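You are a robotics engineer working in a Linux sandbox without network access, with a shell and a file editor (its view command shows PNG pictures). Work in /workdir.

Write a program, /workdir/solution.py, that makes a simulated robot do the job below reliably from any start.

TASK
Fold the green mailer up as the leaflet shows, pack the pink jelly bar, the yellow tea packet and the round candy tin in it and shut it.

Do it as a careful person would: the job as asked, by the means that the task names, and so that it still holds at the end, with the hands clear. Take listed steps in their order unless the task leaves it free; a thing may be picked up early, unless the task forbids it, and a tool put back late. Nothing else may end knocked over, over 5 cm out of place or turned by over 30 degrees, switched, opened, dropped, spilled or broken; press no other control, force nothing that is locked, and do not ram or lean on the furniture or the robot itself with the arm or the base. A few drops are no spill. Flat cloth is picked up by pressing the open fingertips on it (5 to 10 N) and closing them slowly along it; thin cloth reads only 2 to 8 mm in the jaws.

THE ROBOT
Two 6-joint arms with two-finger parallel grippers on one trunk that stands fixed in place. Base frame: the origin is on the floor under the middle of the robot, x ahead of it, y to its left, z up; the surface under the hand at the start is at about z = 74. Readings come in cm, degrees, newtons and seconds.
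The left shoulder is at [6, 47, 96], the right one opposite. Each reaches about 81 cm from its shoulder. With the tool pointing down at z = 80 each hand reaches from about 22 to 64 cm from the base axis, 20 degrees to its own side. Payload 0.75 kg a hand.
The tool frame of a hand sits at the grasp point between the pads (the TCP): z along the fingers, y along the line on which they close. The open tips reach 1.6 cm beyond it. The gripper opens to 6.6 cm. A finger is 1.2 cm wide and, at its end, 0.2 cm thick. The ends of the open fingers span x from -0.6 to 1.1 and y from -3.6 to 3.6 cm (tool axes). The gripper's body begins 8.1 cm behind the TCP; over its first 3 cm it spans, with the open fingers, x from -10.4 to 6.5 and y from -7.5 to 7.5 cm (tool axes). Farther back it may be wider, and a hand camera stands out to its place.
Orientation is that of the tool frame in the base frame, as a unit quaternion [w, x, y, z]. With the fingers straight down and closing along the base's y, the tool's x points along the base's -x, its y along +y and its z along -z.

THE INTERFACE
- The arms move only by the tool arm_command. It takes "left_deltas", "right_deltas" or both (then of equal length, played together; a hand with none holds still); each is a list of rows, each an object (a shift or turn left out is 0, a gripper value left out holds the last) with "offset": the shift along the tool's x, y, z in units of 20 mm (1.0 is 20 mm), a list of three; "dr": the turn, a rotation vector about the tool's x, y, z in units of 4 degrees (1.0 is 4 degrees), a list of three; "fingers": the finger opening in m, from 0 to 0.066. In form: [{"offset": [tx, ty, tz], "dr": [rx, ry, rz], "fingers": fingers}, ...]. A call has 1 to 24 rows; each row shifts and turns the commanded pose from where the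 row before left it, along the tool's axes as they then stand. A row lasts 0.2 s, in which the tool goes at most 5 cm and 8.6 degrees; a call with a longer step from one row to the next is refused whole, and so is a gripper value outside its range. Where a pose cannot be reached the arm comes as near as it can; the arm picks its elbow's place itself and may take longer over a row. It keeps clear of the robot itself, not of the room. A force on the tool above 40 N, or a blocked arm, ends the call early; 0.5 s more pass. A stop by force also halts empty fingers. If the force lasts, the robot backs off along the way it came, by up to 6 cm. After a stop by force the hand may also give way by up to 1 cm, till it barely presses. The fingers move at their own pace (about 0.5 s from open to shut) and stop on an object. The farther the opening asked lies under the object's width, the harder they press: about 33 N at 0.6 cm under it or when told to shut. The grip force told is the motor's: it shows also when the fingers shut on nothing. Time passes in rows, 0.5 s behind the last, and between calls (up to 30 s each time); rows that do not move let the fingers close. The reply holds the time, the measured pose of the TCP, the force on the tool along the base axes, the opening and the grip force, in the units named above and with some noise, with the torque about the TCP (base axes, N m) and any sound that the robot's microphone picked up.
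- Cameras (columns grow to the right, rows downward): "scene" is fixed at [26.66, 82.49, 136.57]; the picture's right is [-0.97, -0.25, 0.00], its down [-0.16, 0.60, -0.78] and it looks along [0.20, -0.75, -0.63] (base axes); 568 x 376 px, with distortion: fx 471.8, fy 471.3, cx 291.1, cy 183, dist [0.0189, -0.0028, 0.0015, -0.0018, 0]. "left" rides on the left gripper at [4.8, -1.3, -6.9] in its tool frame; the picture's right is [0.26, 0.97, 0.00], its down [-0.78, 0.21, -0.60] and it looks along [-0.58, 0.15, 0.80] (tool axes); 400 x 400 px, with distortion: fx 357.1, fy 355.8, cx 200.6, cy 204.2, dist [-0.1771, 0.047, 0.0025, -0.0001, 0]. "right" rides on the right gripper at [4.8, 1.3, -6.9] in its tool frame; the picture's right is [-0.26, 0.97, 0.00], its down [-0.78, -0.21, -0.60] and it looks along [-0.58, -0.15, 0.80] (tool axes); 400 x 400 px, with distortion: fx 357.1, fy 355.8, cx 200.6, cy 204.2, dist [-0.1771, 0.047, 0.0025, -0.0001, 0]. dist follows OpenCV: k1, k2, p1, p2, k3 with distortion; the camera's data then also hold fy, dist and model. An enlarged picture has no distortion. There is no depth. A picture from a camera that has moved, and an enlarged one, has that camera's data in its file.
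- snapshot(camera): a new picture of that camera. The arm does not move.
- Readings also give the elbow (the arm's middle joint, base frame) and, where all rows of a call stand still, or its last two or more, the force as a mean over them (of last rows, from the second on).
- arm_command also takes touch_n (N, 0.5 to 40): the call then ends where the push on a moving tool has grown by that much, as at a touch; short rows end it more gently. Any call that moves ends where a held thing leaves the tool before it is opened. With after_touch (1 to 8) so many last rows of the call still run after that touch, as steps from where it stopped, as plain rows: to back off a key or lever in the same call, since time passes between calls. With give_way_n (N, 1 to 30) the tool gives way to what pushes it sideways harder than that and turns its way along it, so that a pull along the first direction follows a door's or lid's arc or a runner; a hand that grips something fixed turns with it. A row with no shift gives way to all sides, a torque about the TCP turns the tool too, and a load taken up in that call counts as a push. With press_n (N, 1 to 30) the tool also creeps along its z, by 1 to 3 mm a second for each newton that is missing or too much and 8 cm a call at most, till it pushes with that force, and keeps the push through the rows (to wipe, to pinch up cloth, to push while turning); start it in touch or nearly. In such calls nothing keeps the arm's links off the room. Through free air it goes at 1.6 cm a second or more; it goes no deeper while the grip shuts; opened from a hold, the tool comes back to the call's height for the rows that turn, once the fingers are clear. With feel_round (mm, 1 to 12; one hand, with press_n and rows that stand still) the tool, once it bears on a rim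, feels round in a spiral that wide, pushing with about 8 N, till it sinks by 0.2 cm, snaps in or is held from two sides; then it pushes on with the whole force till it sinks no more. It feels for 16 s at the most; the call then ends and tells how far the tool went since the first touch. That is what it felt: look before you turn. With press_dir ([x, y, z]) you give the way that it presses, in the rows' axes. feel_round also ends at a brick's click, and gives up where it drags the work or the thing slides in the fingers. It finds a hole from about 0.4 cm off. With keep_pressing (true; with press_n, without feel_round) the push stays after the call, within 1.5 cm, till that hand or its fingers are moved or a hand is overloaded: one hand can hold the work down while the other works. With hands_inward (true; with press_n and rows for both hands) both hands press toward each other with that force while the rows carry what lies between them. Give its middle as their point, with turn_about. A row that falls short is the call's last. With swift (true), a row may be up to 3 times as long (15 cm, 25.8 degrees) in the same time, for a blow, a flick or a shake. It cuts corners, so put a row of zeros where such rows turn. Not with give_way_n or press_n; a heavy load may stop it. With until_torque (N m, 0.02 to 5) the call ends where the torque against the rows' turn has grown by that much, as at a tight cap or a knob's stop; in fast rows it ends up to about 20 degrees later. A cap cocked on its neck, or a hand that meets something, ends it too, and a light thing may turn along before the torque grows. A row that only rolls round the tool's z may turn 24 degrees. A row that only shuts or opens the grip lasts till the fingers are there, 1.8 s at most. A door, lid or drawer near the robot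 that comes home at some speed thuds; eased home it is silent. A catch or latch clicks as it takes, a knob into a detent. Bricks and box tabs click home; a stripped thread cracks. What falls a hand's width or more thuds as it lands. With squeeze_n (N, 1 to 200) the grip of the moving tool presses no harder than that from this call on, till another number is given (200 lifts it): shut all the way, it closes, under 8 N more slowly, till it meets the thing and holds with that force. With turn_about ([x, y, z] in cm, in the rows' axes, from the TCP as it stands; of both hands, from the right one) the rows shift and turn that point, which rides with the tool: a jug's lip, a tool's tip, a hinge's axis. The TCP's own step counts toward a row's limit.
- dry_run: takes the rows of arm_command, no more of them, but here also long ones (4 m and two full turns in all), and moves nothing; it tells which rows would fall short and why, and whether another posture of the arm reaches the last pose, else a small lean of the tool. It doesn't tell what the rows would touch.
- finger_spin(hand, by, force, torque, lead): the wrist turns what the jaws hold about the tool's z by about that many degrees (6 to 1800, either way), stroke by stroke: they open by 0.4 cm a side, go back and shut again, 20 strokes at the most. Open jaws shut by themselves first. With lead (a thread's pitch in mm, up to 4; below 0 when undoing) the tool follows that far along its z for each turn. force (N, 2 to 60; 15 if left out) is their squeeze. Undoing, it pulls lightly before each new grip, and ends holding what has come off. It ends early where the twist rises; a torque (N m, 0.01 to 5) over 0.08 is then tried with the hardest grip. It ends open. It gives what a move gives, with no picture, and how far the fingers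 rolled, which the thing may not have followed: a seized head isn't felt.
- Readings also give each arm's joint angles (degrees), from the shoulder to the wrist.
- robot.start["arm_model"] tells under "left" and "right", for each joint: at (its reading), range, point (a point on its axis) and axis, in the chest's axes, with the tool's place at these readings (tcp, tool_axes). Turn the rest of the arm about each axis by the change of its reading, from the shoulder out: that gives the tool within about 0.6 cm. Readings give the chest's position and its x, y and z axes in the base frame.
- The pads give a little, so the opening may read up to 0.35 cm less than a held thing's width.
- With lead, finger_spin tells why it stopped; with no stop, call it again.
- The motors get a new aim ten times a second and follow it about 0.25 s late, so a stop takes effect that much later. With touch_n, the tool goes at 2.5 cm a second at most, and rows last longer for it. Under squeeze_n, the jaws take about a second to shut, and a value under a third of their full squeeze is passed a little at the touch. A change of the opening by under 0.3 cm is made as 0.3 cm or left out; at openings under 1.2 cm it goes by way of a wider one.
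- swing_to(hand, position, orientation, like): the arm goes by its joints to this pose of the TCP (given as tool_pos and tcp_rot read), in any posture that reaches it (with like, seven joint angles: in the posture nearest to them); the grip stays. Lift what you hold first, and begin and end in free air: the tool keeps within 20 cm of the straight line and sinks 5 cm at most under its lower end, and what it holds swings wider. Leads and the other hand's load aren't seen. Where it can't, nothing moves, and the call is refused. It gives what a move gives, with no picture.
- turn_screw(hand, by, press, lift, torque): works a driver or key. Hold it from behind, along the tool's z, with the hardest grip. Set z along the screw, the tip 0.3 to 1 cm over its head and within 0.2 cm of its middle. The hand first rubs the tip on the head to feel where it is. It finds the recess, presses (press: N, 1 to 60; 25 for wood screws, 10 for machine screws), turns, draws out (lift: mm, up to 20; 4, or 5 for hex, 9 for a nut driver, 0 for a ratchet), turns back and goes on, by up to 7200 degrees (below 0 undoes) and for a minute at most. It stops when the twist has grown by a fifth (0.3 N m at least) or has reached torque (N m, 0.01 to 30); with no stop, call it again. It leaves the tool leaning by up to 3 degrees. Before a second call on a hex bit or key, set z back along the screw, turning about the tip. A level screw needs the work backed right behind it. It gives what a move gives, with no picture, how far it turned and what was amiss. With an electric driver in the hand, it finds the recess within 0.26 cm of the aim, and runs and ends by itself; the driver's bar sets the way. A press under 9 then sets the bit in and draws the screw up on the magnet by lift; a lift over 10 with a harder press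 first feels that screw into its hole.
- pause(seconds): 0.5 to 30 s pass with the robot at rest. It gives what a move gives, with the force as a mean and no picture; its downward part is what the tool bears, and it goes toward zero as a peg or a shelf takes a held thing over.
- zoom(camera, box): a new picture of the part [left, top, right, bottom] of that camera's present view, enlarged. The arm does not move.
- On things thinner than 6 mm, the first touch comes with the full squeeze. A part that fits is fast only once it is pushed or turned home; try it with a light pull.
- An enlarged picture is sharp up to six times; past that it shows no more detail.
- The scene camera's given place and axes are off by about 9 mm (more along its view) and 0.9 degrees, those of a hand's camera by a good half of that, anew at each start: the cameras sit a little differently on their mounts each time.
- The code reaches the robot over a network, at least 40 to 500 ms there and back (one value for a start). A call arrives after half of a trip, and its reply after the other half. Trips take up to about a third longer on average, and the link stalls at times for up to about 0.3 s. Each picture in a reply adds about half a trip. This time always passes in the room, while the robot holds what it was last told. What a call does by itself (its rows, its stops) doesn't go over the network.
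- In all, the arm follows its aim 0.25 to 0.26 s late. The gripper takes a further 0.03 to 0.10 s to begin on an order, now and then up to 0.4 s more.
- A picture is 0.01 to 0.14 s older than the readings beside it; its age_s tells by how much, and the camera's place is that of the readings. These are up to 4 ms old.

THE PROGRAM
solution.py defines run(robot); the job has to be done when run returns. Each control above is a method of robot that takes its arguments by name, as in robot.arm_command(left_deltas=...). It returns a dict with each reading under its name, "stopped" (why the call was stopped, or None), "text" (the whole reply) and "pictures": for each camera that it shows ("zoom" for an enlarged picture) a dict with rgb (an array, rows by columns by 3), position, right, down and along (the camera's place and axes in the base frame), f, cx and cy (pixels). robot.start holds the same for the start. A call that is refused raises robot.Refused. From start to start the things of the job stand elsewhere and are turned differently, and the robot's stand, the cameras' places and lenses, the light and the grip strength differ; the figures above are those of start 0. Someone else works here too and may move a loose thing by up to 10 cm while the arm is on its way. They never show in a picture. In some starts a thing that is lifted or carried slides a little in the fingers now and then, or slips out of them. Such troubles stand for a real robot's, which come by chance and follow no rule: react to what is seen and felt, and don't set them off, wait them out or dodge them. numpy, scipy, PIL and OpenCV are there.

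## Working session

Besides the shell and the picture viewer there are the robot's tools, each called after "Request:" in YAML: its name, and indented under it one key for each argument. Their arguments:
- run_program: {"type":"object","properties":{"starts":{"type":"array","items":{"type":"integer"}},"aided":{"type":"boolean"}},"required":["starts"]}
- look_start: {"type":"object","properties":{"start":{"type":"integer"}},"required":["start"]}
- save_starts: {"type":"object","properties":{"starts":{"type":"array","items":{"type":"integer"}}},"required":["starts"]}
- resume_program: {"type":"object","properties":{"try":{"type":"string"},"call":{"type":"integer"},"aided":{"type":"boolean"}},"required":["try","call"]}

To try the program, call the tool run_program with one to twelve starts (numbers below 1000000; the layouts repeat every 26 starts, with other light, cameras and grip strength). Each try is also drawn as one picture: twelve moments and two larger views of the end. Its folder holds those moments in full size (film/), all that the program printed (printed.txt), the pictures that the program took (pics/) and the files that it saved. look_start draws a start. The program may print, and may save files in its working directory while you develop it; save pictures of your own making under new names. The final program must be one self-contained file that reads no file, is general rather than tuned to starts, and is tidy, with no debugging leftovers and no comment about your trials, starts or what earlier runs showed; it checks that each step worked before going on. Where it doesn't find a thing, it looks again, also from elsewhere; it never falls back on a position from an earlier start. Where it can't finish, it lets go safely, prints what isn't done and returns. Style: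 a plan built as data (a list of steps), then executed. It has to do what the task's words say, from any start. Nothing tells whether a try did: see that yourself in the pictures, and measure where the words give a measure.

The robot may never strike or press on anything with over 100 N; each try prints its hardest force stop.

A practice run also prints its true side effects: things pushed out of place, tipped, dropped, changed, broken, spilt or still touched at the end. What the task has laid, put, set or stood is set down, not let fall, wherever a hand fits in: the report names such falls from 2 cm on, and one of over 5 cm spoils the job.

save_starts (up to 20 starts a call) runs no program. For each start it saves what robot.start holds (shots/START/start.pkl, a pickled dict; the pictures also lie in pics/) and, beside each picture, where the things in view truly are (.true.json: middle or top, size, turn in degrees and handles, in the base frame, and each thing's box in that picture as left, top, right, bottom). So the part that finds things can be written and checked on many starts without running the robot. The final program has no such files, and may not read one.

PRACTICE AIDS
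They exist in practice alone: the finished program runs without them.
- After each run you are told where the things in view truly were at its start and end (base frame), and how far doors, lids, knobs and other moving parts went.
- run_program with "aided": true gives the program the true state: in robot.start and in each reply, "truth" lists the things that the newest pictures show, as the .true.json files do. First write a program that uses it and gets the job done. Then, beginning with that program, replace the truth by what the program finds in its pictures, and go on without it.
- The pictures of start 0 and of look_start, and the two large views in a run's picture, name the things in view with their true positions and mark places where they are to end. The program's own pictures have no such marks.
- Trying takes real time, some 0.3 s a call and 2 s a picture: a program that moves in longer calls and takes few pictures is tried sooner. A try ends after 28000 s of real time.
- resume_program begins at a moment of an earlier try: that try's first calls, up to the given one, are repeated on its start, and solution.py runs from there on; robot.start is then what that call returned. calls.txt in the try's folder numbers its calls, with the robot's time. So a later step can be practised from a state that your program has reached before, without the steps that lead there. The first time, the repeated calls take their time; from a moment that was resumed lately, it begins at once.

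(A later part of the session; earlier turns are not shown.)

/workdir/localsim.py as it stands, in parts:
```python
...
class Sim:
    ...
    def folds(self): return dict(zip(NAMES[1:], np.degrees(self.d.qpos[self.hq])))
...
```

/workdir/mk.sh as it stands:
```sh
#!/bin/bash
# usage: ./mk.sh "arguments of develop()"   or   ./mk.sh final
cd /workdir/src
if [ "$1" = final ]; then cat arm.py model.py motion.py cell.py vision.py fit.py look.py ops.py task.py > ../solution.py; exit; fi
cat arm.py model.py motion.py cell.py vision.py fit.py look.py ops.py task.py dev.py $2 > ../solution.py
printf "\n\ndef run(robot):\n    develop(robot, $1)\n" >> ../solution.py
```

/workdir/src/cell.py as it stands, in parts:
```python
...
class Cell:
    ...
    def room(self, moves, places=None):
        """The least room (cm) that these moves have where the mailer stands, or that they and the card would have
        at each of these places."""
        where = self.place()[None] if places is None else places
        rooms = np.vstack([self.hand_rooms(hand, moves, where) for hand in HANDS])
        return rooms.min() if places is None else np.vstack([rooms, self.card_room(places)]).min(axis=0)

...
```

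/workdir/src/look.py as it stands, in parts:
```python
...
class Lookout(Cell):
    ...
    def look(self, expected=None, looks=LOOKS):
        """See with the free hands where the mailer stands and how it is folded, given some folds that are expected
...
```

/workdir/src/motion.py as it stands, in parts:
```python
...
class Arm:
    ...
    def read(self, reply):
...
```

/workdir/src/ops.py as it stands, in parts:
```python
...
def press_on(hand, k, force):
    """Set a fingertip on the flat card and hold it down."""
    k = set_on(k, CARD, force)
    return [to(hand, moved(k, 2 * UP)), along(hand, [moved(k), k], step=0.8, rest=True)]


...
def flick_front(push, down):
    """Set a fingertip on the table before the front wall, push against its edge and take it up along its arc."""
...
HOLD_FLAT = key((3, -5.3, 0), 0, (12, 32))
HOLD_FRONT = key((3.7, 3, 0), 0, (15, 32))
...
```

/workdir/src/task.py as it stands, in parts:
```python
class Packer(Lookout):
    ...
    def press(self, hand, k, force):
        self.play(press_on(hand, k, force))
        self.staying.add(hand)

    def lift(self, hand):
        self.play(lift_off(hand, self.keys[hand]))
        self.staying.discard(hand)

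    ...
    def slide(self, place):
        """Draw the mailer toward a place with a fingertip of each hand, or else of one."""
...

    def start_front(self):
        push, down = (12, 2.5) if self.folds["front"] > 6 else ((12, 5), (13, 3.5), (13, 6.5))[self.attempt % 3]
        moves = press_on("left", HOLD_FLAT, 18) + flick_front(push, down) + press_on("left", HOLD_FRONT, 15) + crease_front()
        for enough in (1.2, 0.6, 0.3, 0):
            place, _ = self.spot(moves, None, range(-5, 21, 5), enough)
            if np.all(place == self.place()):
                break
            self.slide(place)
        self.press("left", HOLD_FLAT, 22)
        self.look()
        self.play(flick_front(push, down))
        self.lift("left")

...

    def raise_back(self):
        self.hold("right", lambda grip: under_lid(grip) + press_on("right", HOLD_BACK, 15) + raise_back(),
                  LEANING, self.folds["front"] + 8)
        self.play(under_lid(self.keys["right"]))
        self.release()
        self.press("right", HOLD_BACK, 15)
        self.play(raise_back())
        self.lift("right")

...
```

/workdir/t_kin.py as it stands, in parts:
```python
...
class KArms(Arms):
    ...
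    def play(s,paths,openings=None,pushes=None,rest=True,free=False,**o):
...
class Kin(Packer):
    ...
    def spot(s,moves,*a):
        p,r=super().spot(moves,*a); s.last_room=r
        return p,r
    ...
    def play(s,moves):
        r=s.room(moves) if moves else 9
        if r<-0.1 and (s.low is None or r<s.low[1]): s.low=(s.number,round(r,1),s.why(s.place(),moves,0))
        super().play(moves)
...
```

```bash
cd /workdir && cat src/ops.py src/look.py
```

```text
# A move is (hand, keys, options). With options None the hand travels through free air to its one key.
def cos(a):
    return np.cos(np.radians(a))


def sin(a):
    return np.sin(np.radians(a))


def to(hand, k):
    return hand, [k], None


def along(hand, keys, **options):
    return hand, list(keys), options


def press_on(hand, k, force):
    """Set a fingertip on the flat card and hold it down."""
    k = set_on(k, CARD, force)
    return [to(hand, moved(k, 2 * UP)), along(hand, [moved(k), k], step=0.8, rest=True)]


def lift_off(hand, k):
    return [along(hand, [moved(k), moved(k, 2.2 * UP)], step=1.0)]


def on_wall(end, radius, angle, y, off=0.0):
    """A point by the front (end -1) or back (end 1) wall, off cm outside its plane."""
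    return end * (5.15 + radius * cos(angle) + off * sin(angle)), y, CARD / 2 + radius * sin(angle) - off * cos(angle)


def flick_front(push, down):
    """Set a fingertip on the table before the front wall, push against its edge and take it up along its arc."""
    def at(angle, out=0.0, push=0, down=0):
        radial, onward = np.array([[-cos(angle), 0, sin(angle)], [sin(angle), 0, cos(angle)]])
        k = set_on(key((-5.15 + 0.3 * min(angle / 30, 1), -6.3, 0), 90, (-3, -28), OPEN, 1), 0)
        return moved(k, (5.9 + out) * radial, -radial * push - UP * down + onward * min(angle / 5, 3.5) * (push > 0))

    return [to("right", moved(at(0, 0.8), (0, 1, 1.3))),
            along("right", [moved(at(0, 0.8), (0, 1, 0), -UP * down), at(0, 0, 3, down), at(0, 0, push / 2, down), at(0, 0, push, down / 2)], step=0.5),
            along("right", [at(a, 0, np.interp(a, (30, 55), (push, 6))) for a in (0, 3, 6, 9, 12, 16, 20, *range(25, 66, 5))]),
            along("right", [at(65, 1.2), at(40, 2)])]


def crease_front():
    def at(radius, angle, back=-6, opening=3.5):
        return key(on_wall(-1, radius, angle, -5), 90, (back, -36), opening, 1)

    return [to("right", at(7, 12, -3, OPEN)),
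            along("right", [at(5.4, 14, -3, OPEN), at(4.6, 32, -8, OPEN), at(4.2, 55, -10, OPEN), at(4.2, 90, -8, 5)], step=1.2),
            along("right", [at(4.4, a) for a in (104, 119, 134, 149, 153)], step=1.2),
            along("right", [at(4.7, 130), at(5.2, 95), at(8, 80)], step=2)]


def about_front(k, angle):
    """The key turned inward about the front wall's crease."""
    return turned(k, (-5.15, 0, CARD / 2), (0, angle, 0))


# Ways to pinch the front wall: the fingertips' y and z, and the hand's lean and roll. BY_SIDE pinches a side wall.
LEANING = [(4.5, 2.8, 35, -90), (2.0, 3.0, 35, -90), (2.0, 3.2, 35, 90), (2.0, 2.8, 20, -90), (2.0, 2.8, 20, 90)]
UPRIGHT = [(2.0, 2.8, 0, -90), (2.0, 2.8, -12, -90)]
ASIDE = [(2.2, 4.15, 48, -90)]
BY_SIDE = [()]
HELD = 88.5


def grip_key(hand, style, wall=HELD):
    if not style:
        return mirror(key((-0.8, 8.0, 4.0), 180, (-38, 0)), side_of(hand))
    y, z, lean, roll = style
    return about_front(mirror(key((-5.15, y, z), roll, (0, lean)), side_of(hand)), wall - 90)


def drawn_back(k, distance, opening):
    return moved(k, -distance * key_pose(k)[:3, 2], opening=opening)


def open_grip(hand, style, rest):
    """The fingers astride a wall that rests at this angle."""
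    k, sag = grip_key(hand, style), max(HELD - rest, 0)
    spread = 2.4 * sin(sag)
    return moved(k, about_front(k, -sag)[POINT] - k[POINT] - (spread / 2, 0, 0), opening=3.8 + spread)


def pinch(hand, style, rest=90):
    """Close on a wall, which sets it upright."""
    k, wide = grip_key(hand, style), open_grip(hand, style, rest)
    return [to(hand, drawn_back(wide, 5.5, wide[OPENING])), along(hand, [wide, (k + wide) / 2, k, k, k], rest=True)]


def let_go(hand, k):
    return [along(hand, [k, moved(k, opening=3.4), drawn_back(k, 5.5, 3.4)])]


def lid_key(a, y=4.8, radius=11.8):
    return key(on_wall(1, radius, a, y), max(18 - a * 1.05, -80), (-15 + min(a, 60) * 0.25, 53 + min(a, 40) * 0.35), OPEN, 1)


def under_lid(grip):
    at = lid_key
    raised = turned(turned(grip, (25.9, 0, 0), (0, 9, 0)), (25.9, -6, 0), (4, 0, 0))
    return [to("left", moved(at(0, 14), 1.5 * UP)), along("right", [raised]),
            along("left", [at(1.5, 14), at(1.5, 9), at(2)]), along("right", [grip])]


def raise_back():
    at = lid_key
    return [along("left", [at(a) for a in (8, 18, 32, 48)], step=2), along("left", [at(a) for a in (63, 75, 85, 93)], step=2),
            along("left", [at(a, 4) for a in (75, 55, 40)] + [at(38, 15)], step=3)]


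def lay_back(rest):
    def at(a, y=3.8):
        return lid_key(a, y, 12.8)

    return [to("left", at(rest - 14, 15)), along("left", [at(rest - 14), at(rest + 5)], step=2),
            along("left", [at(a) for a in np.linspace(rest + 5, 105, 5)[1:]] + [lid_key(120)], step=2),
            along("left", [lid_key(132), lid_key(141, radius=10.8), lid_key(149, radius=10)], step=2)]


def back_key(angle, lean, force=0):
    slant = (180 - angle) / 2
    return key(on_wall(1, 4.8, angle, -4.5, 0.15), 0, (5, -lean), push=(-force * sin(slant), 0, -force * cos(slant)))


def ease_back():
    return [along("left", [lid_key(a) for a in (125, 105, 88, 74)] + [lid_key(74, 15)], step=3)]


DRAW_BY = (0, 11), (3, 11), (-3, 11), (8, 10), (0, 17), (-3, 17), (15, 6), (-8, 10)
HOLD_FLAT = key((3, -5.3, 0), 0, (12, 32))
HOLD_FRONT = key((3.7, 3, 0), 0, (15, 32))
HOLD_BACK = key((-1, -2.5, 0), 180, (-12, -38))
HOLD_STRIP = key((0, -15.5, 0), 90, (0, -42), OPEN)


def fold_in(hand, place, start, spare):
    """Sweep a panel inward with one finger, and squeeze it against the panel that it hangs on till the fingers are
    spare cm apart. place(angle, depth, reach, opening) gives the key for a fingertip so far from their crease."""
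    def at(angle, radius, behind=1.3):
        depth = radius * sin(angle) - 0.2 * cos(angle)
        return place(angle, depth, radius * cos(angle) + 0.6 * sin(angle), max(depth + 0.15 + behind, 0))

    shut = place(180, spare / 2 + 0.2, -2.8, spare)
    return [to(hand, at(start - 28, 5.4)),
            along(hand, [at(a, 3.25) for a in np.linspace(start - 24, 72, 8)], step=1.0),
            along(hand, [at(100, 3.1, 1.0), at(125, 3.0, 0.5)], step=1.0),
            along(hand, [at(150, 2.9, 0.1)] + [shut] * 4, step=1.2),
            along(hand, [at(140, 3.0, 0.8), at(100, 3.3), at(65, 5.3, 1.2)], step=2)]


def from_side(hand, end, hinge, heights, leans, pivot, tilt, tip_first=0):
    """For fold_in on an upright crease of a panel that stands at the front (end -1) or back (end 1),
    tilted outward about a pivot this high."""
    def place(angle, depth, reach, opening):
        height, lean = (np.interp(angle, (70, 165), ends) for ends in (heights, leans))
        trail = end * np.interp(angle, (-35, 0, 28, 60), (0, tip_first, tip_first, 0))
        k = key((end * (5.15 - depth), hinge + reach, height), -90, (trail, lean), opening, -end)
        return mirror(turned(k, (end * 5.15, 0, pivot), (0, end * tilt, 0)), side_of(hand))

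    return place


def fold_ear(hand, end, wall, start=0):
    return fold_in(hand, from_side(hand, end, 8.0, (1.8, 2.8), (42, 57), CARD / 2, 90 - wall, 14 * (end > 0)), start, 0.85)


def right_back(hand, start):
    """Push the back wall upright from behind with the outer finger."""
    def at(angle, away=0):
        k = drawn_back(key(on_wall(1, 4.4, 90, 7.0, 0.15), -90, (0, 55), OPEN, 1), away, OPEN)
        return mirror(turned(k, (5.15, 0, CARD / 2), (0, 90 - angle, 0)), side_of(hand))

    return [to(hand, at(start - 12, 4)), along(hand, [at(start - 12), at(96), at(96), at(start - 8), at(start - 8, 4)], step=1.0)]


def fold_wing(hand, lid, start=42):
    return fold_in(hand, from_side(hand, 1, 7.2, (10.6, 11.3), (62, 70), 5.95, -lid), start, 0)


def bend_wing(hand, lid, start=0, most=88):
    def at(angle, opening=0, away=0):
        k = drawn_back(key((5.15, 7.2 + 2.9, 5.95 + 5.9), -90, (0, 46)), away, opening)
        k = turned(turned(k, (5.15, 7.2, 0), (0, 0, angle)), (5.15, 0, 5.95), (0, -lid, 0))
        return mirror(k, side_of(hand))

    back = 0.56 * most - 6
    return [to(hand, at(start, 5, 4.5)), along(hand, [at(start, 5), at(start, 2), at(start), at(start)], rest=True),
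            along(hand, [at(a) for a in np.linspace(start, most, 8)[1:]]),
            along(hand, [at(a) for a in np.linspace(most, back, 4)[1:]] + [at(back, 3), at(back, 3, 4.5)], step=2)]


def rock(hand, grip, side, top=55):
    def at(angle):
        return turned(moved(grip, -0.2 * UP * (angle > 0)), (0, side * 8.33, 0), (-side * angle, 0, 0))

    return [along(hand, [at(a) for a in np.linspace(0, top, 7)[1:]], step=2),
            along(hand, [at(a) for a in np.linspace(top, 0, 5)[1:]], step=3),
            along(hand, [moved(grip, opening=1.6)] * 3 + [grip] * 3, rest=True)]


def strip_key(hand, y, z, lean, roll, opening=0, push=0):
    """The inner finger's tip by a side wall."""
    return mirror(key((-0.6, y, z), roll, (-4 - (roll + 174) / 15, lean), opening, 1, (0, 0, -push)), side_of(hand))


def astride(hand, y, z, outer_z, outer_y=8.45, push=0):
    lean = np.degrees(np.arctan2(z - outer_z, outer_y - y))
    return strip_key(hand, y, z, lean, -172 + 0.6 * lean, min(np.hypot(z - outer_z, outer_y - y), OPEN), push)


def raise_strip(hand):
    def at(angle, radius, lean):
        return strip_key(hand, 8.33 + radius * cos(angle), 0.15 + radius * sin(angle), lean, -174 + 1.8 * lean)

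    return [to(hand, at(7, 14, 40)),
            along(hand, [at(8, 10.5, 40), at(25, 10, 42), at(45, 9.8, 40), at(65, 9.6, 35), at(85, 9.6, 28)], step=2)]


def curl_strip(hand):
    def at(angle, radius, lean, opening=0):
        return strip_key(hand, 8.0 + radius * cos(angle), 5.95 + radius * sin(angle), lean, -174 + 1.8 * lean, opening)

    return [along(hand, [at(110, 3.8, 24), at(135, 4.0, 15, 3), astride(hand, 4.2, 7.8, 6.3, 10.7),
                         astride(hand, 3.7, 6.4, 4.5, 9.9), astride(hand, 3.6, 5.8, 4.2, 8.6)], step=1.2)]


def take_curled(hand, outer, slope):
    """Come astride a strip that is curled already, its inner wall at this slope, and set its outer wall up."""
    def at(part, spare=0.15):
        a, b = outer + part * (90 - outer), slope + part * (185 - slope)
        y, z = 8.33 + 5.8 * cos(a) + 0.6 * cos(b - 50), 0.15 + 5.8 * sin(a) + 0.6 * sin(b - 50)
        return astride(hand, y + 3.5 * cos(b) + spare * sin(b), z + 3.5 * sin(b) - spare * cos(b),
                       0.15 + 4.3 * sin(a) - spare * cos(a), 8.33 + 4.3 * cos(a) + spare * sin(a))

    return [to(hand, drawn_back(at(0, 0.8), 3.5, at(0, 0.8)[OPENING])),
            along(hand, [at(0, 0.8), at(0), at(0.33), at(0.67), at(1), astride(hand, 3.6, 5.8, 4.2, 8.6)], step=1.0)]


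def roll_strip(hand):
    return [along(hand, [astride(hand, 3.7, 4.8, 3.7), astride(hand, 4.0, 3.6, 3.1), astride(hand, 4.5, 2.5, 2.5),
                         astride(hand, 5.2, 1.5, 1.7)], step=0.8)]


def close_strip(hand):
    return [along(hand, [astride(hand, 6.0, 1.7, 1.9), astride(hand, 6.8, 2.1, 2.2, 8.4), astride(hand, 7.5, 2.6, 2.6, 8.2),
                         astride(hand, 7.5, 2.8, 2.8, 8.2)], step=0.6)]


def seat_tab(hand, opening=0.8):
    def at(z, push):
        return astride(hand, 7.9 - opening / 2, z, z, 7.9 + opening / 2, push)

    return [along(hand, [at(3.4, 0)] * 2), along(hand, [at(2.2, 8), at(1.4, 10)], step=0.4)]


def lower_strip(hand, width):
    return [along(hand, [astride(hand, 8.45 - width, 2.6, 2.6), astride(hand, 8.45 - width, 1.4, 1.6)])]


def leave_strip(hand):
    return [along(hand, [astride(hand, 6.4, 2.6, 2.6, 9.6), astride(hand, 6.4, 8, 7.3, 9.6)], step=2)]


def on_lid(angle, s, y, off=0.0):
    """A point s cm from the lid's crease and off cm outside its plane; the lid stands upright at angle 0."""
    return 5.15 - s * sin(angle) + off * cos(angle), y, 5.95 + s * cos(angle) + off * sin(angle)


def open_lid(hand, start=0, end=-50):
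    def at(angle, off=-0.4):
        return mirror(key(on_lid(angle, 8, 4.5, off), -130, (-30 - 0.3 * angle, 42)), side_of(hand))

    return [to(hand, at(start, -2.5)), along(hand, [at(a) for a in np.linspace(start, end, 5)], step=2),
            along(hand, [at(end / 2), at(0, -1)], step=3)]


def on_flap(lid, flap, d, y, off=0.0):
    x, _, z = on_lid(lid, 9.85, y)
    return x - d * sin(lid + flap) + off * cos(lid + flap), y, z + d * cos(lid + flap) + off * sin(lid + flap)


def fold_flap(hand, lid, most=112):
    def at(angle, y=4.2, opening=0):
        k = key((5.15, y, 5.95 + 9.85 + 2.8), 90, (0, 82), opening)
        k = turned(turned(k, (5.15, 0, 5.95 + 9.85), (0, -angle, 0)), (5.15, 0, 5.95), (0, -lid, 0))
        return mirror(k, side_of(hand))

    back = 0.56 * most - 6
    return [to(hand, at(0, 9.5, 5)), along(hand, [at(0, opening=5), at(0, opening=2), at(0), at(0)], rest=True),
            along(hand, [at(a) for a in np.linspace(0, most, 9)[1:]]),
            along(hand, [at(a) for a in np.linspace(most, back, 4)[1:]] + [at(back, opening=3), at(back, 9.5, 3)], step=2)]


def lid_grip(hand, lid, flap, d=3.2, s=6.6, off=0.15):
    """One fingertip on the flap, d cm from their crease, and the other on the lid."""
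    front, back = np.array(on_flap(lid, flap, d, 0.5, off)), np.array(on_lid(lid, s, 0.5, off))
    x, _, z = back - front
    k = key(back, -90, (0, 20), np.hypot(x, z), 1)
    return mirror(turned(k, back, (0, -np.degrees(np.arctan2(z, x)), 0)), side_of(hand))


def tip_lid(hand, lid, flap, most=124):
    def at(*place):
        return lid_grip(hand, *place)

    return [to(hand, at(lid, flap, 3.0, 8.0, 1.3)),
            along(hand, [at(lid, flap, 3.2, 7.8), at(lid + 14, flap + 8, 3.2, 7.4), at(14, 85, 3.2, 6.8)], step=1.0),
            along(hand, [at(20, 105), at(24, most), at(25, most)], step=1.0)]


def shut_lid(hand, most=124):
    def at(*place):
        return lid_grip(hand, *place)

    return [along(hand, [at(a, most) for a in (34, 42, 50)], step=1.0), along(hand, [at(58, most), at(66, most)], step=0.8)]


def press_lid(hand):
    def at(angle, s, pitch, opening, off=0.15, push=0):
        point = on_lid(angle, s, 0.5, off)
        return mirror(turned(key(point, -90, (0, 20), opening, 1, (0, 0, -push)), point, (0, -pitch, 0)), side_of(hand))

    return [along(hand, [at(69, 6.6, 24, 3.9), at(72, 6.8, 8, 5)], step=0.8),
            along(hand, [at(80, 7, -4, 5.5), at(90, 7, -8, 5.5, push=4), at(93, 7, -8, 5.5, push=8)], step=0.6),
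            along(hand, [at(90, 7, -8, 5.5), at(90, 7, -8, 5.5, 4)], step=0.8)]


def item_key(x, y, z, opening):
    return key((x, y, z + 0.4), 180, (-22, 0), opening)


def put_in(size, y, level):
    """Lower a held thing into the mailer, slide it up to the back wall and let go."""
    def at(x, z, opening=0):
        return item_key(x, y, level + z, opening)

    x, wide = min(4.2 - size[0] / 2, 1.0), size[1] + 0.6
    last = x + (1.1 if size[0] > 7 else 0)
    return [to("right", at(x, 8.5 - level)), along("right", [at(x, 3), at(x, 0.6), at(last, 0.4), at(last, -0.1)], step=1.2, rest=True),
            along("right", [at(last, -0.1, wide)], grip=wide), along("right", [at(x, 8.5 - level, wide)], step=2.5, squeeze_n=200)]


# Ways to look at a point, the best first: bearing, elevation and distance.
FROM_SIDE = {"left": [(-70, 48, 41), (-55, 52, 40), (-85, 56, 38), (-40, 60, 38), (-60, 70, 38), (-60, 42, 47)],
             "right": [(80, 48, 41), (65, 50, 42), (75, 42, 47), (95, 55, 38), (50, 58, 38), (60, 70, 38)]}
FROM_ELSEWHERE = {hand: ways[2:] + ways[:2] for hand, ways in FROM_SIDE.items()}
FROM_AFAR = {hand: [(bearing, 55, 52) for bearing, _, _ in ways] + ways for hand, ways in FROM_SIDE.items()}
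LOOKS = FROM_SIDE, FROM_ELSEWHERE, FROM_AFAR
FROM_ABOVE = [(bearing, elevation, distance) for elevation, distance in ((80, 42), (80, 35), (70, 38), (62, 40))
              for bearing in (30, 60, 0, 90)]


class Lookout(Cell):
    """A cell that finds things with the hands' cameras."""

    def __init__(self, robot):
        super().__init__(robot)
        self.errors = {hand: np.zeros(12) for hand in HANDS}
        self.fingers = {}
        self.casts = {}
        self.fixed = {}
        self.packed = []

    def shot(self, hand):
        """A picture by the hand's camera, placed as well as the arm is known."""
        view = View(self.robot.snapshot(camera=hand)["pictures"][hand])
        view.hand, view.joints, view.mount = hand, self.arms[hand].q, inverse(self.arms[hand].pose) @ view.stated
        return self.placed(view)

    def placed(self, view):
        view.pose = camera_pose(self.arms[view.hand], view, self.errors[view.hand])
        if view.hand in self.fingers:
            view.hidden, view.cast = view.hidden | (self.fingers[view.hand] < 4), self.casts[view.hand]
        return view

    def tour(self, hand, count):
        """Poses on the hand's own side that see the flat blank, with joints as different as can be."""
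        arm, divide = self.arms[hand], 0.6 * self.box[1, 3] + 3
        poses = np.array([aimed(hand, apply(self.box, (*target, 0)), *way) for target, *way in product(
            ((-2, 4 * side_of(hand)), (10, 0)), range(0, 360, 20), (45, 60, 80), (28, 40), (-100, -50, 0, 50, 100))])
        q, spare = arm.kin.solve_all(poses)
        x, y, z = (poses[:, :3, :3] @ hand_shape(hand, OPEN)[1].T + poses[:, :3, 3:]).transpose(1, 0, 2)
        rooms = [spare - 2, (z - 85).min(axis=1), (self.leaflet_x - 4 + 0.3 * (z - TABLE_Z) - x).min(axis=1),
                 (side_of(hand) * (y - divide) - 4).min(axis=1), x.min(axis=1) - 8, np.degrees(q[:, 4]) - 20,
                 (np.radians([65, 120, 115, 150]) - np.abs(q[:, [1, 3, 4, 5]])).min(axis=1)]
        fit = np.flatnonzero(np.min(rooms, axis=0) > 0)
        spread = q[fit] * [2, 2, 2, 1, 1.5, 0.7]
        chosen = [np.argmin(np.linalg.norm(spread - spread.mean(axis=0), axis=1))]
        while len(chosen) < count:
            chosen.append(np.argmax(np.linalg.norm(spread[:, None] - spread[chosen], axis=2).min(axis=1)))
        return poses[sorted(fit[chosen], key=lambda k: q[k, 5] + q[k, 3])]

    def calibrate(self, count):
        """Look at the flat blank from many poses to learn how each arm and its camera truly stand."""
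        views = []
        for poses in zip(*(self.tour(hand, count) for hand in HANDS)):
            for hand, pose in zip(HANDS, poses):
                with suppress(Trouble):
                    self.reach(hand, pose, OPEN)
                    views.append(self.shot(hand))
        self.learn(views)
        return views

    def learn(self, views):
        for hand in HANDS:
            own = [view for view in views if view.hand == hand]
            if len(own) < 6:
                raise Trouble(f"the {hand} camera has too few views")
            self.fingers[hand] = find_fingers(own)
            self.casts[hand] = np.median([view.find_cast() for view in own], axis=0)
            mount = find_mount(own[0], self.fingers[hand])
            misses = np.abs(finger_errors(own[0], self.fingers[hand], mount))
            if np.abs(mount / MOUNT_SPREAD).max() > 6 or np.percentile(misses, 70) > 1.5:
                self.fingers.clear()
                raise Trouble(f"the {hand} camera does not see its fingers well")
            self.errors[hand][6:] = mount
        sights = [(view, *sight) for view in views if (sight := sight_on_blank(self.placed(view), self.place()))]
        if len(sights) < 0.6 * len(views):
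            raise Trouble("the flat mailer is not seen well")
        errors, place, misfit = fit_arms(self.arms, sights, self.fingers, self.errors, self.place())
        if np.percentile(misfit, 85) > 4:
            raise Trouble("the pictures of the flat mailer disagree")
        self.errors, self.box = errors, standing(place)
        for hand in HANDS:
            self.arms[hand].offset = errors[hand][:6]
        for view in views:
            self.placed(view)

    def turn_to(self, hand, target, ways):
        """Bring a hand's camera to look at a point in the first of these ways that is free."""
        arm = self.arms[hand]
        for way in ways:
            pose = aimed(hand, target, *way)
            if arm.opening == OPEN and np.all(np.array(gap(arm.true, pose)) < (4, 3)):
                break
            if arm.allows(arm.kin.solve(pose), OPEN):
                with suppress(Trouble):
                    self.make_way(hand, [pose])
                    self.reach(hand, pose, OPEN)
                    break
        else:
            raise Trouble(f"the {hand} hand finds no place to look from")
        self.idle.add(hand)

    def sight(self, view):
        """The view's evidence, without what the other arm or the packed things may hide."""
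        arm = self.arms[other(view.hand)]
        hulls = [apply(arm.true, hull) for hull in hand_hulls(arm.hand, arm.width)]
        forearm = self.arm_points(arm.hand)[-72:]
        hulls += [forearm[k:k + 18] for k in range(0, 60, 12)] + [np.vstack([forearm[:6], hulls[3]])]
        if self.packed:
            hulls.append(apply(self.box, cuboid((-4, 4.6), (-5.5, 5.5), (1, 3))))
        return Sight(view, view.covered(hulls, 3), self.leaflet_x)

    def estimate(self, views, expected):
        """Take the mailer's place and folds from these views; gives the misfit (cm2)."""
        before, after = (np.r_[self.place(), 0, 0, list(folds.values())] for folds in (self.folds, self.folds | expected))
        likely = np.linspace(after, before, 1 + min(2, int(np.abs(after - before).max() / 12)))
        state, misfit = fit_mailer(list(map(self.sight, views)), likely, expected, self.fixed)
        if misfit < 160:
            self.box = standing(state[:3])
        if misfit < 25 and np.linalg.norm(state[:2] - before[:2]) < 3:
            self.folds = dict(zip(FOLDS, state[5:])) | self.fixed
        return misfit

    def views_of_mailer(self, ways):
        seeing = []
        for hand in sorted(set(HANDS) - self.staying, key=lambda hand: (hand in self.idle, hand)):
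            with suppress(Trouble):
                self.turn_to(hand, self.card_points().mean(axis=0), ways[hand])
                seeing.append(hand)
        return [self.shot(hand) for hand in seeing]

    def look(self, expected=None, looks=LOOKS):
        """See with the free hands where the mailer stands and how it is folded, given some folds that are expected
        to have changed. Where it has moved far or isn't seen well, look again, then from elsewhere."""
        before, misfit = self.box, np.inf
        for ways in looks:
            last, views = self.box, self.views_of_mailer(ways)
            if views:
                misfit = self.estimate(views, expected or {})
                if misfit < 12 and gap(last, self.box)[0] < 3:
                    break
        for hand in self.staying:
            self.keys[hand] = carried(self.keys[hand], inverse(self.box) @ before)
        if misfit >= 25:
            raise Trouble("the mailer is not seen well")
        if self.staying - set(self.load) and gap(before, self.box)[0] > 3:
            raise Trouble("the mailer has moved from under the hand")
```

```bash
cd /workdir && python - <<'E'
import re
p='src/task.py'; s=open(p).read()
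old=s[s.index("    def start_front(self):"):s.index("    def raise_back(self):")]
new='''    def slide_for(self, moves):
        """Draw the flat mailer to where these moves have room."""
        for enough in (1.2, 0.6, 0.3, 0):
            place, _ = self.spot(moves, None, range(-5, 21, 5), enough)
            if np.all(place == self.place()):
                break
            self.slide(place)

    def start_front(self):
        push, down = (12, 2.5) if self.folds["front"] > 6 else ((12, 5), (13, 3.5), (13, 6.5))[self.attempt % 3]
        creasing = press_on("left", HOLD_FRONT, 15) + crease_front()
        self.slide_for(press_on("left", HOLD_FLAT, 18) + flick_front(push, down) + creasing)
        self.press("left", HOLD_FLAT, 22)
        self.look()
        self.play(flick_front(push, down))
        self.lift("left")

    def crease_front(self):
        moves = press_on("left", HOLD_FRONT, 15) + crease_front()
        if self.room(moves) < -0.3:
            self.slide_for(moves)
        self.press("left", HOLD_FRONT, 15)
        self.look()
        self.play(crease_front())
        self.lift("left")

'''
s=s.replace(old,new); open(p,'w').write(s)
E
./mk.sh "" && export OMP_NUM_THREADS=1 SHOVE=1 LAST=4; python t_kin.py 0 1 10 12 16 24 | cut -c1-200; cp -r src old/src_069
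```

```text
0 sim365 cpu11 gap1.6@1 s2s2 d1 t2  ~2
1 sim414 cpu12 gap1.6@1 s2s2s2 d2 t2  ~2 ~4
10 sim413 cpu13 gap1.6@1 s2s2s2 d2 t2  ~2 ~3 ~4
12 sim428 cpu13 gap1.6@1 s2s2s1s2 d2 t2  ~2 ~4
16 sim409 cpu13 gap1.6@1 s2s2s2 d2 t2  ~2
24 sim386 cpu15 gap1.6@1 s2s2 d2 t3  ~2 ~3 1:board-0.1
```

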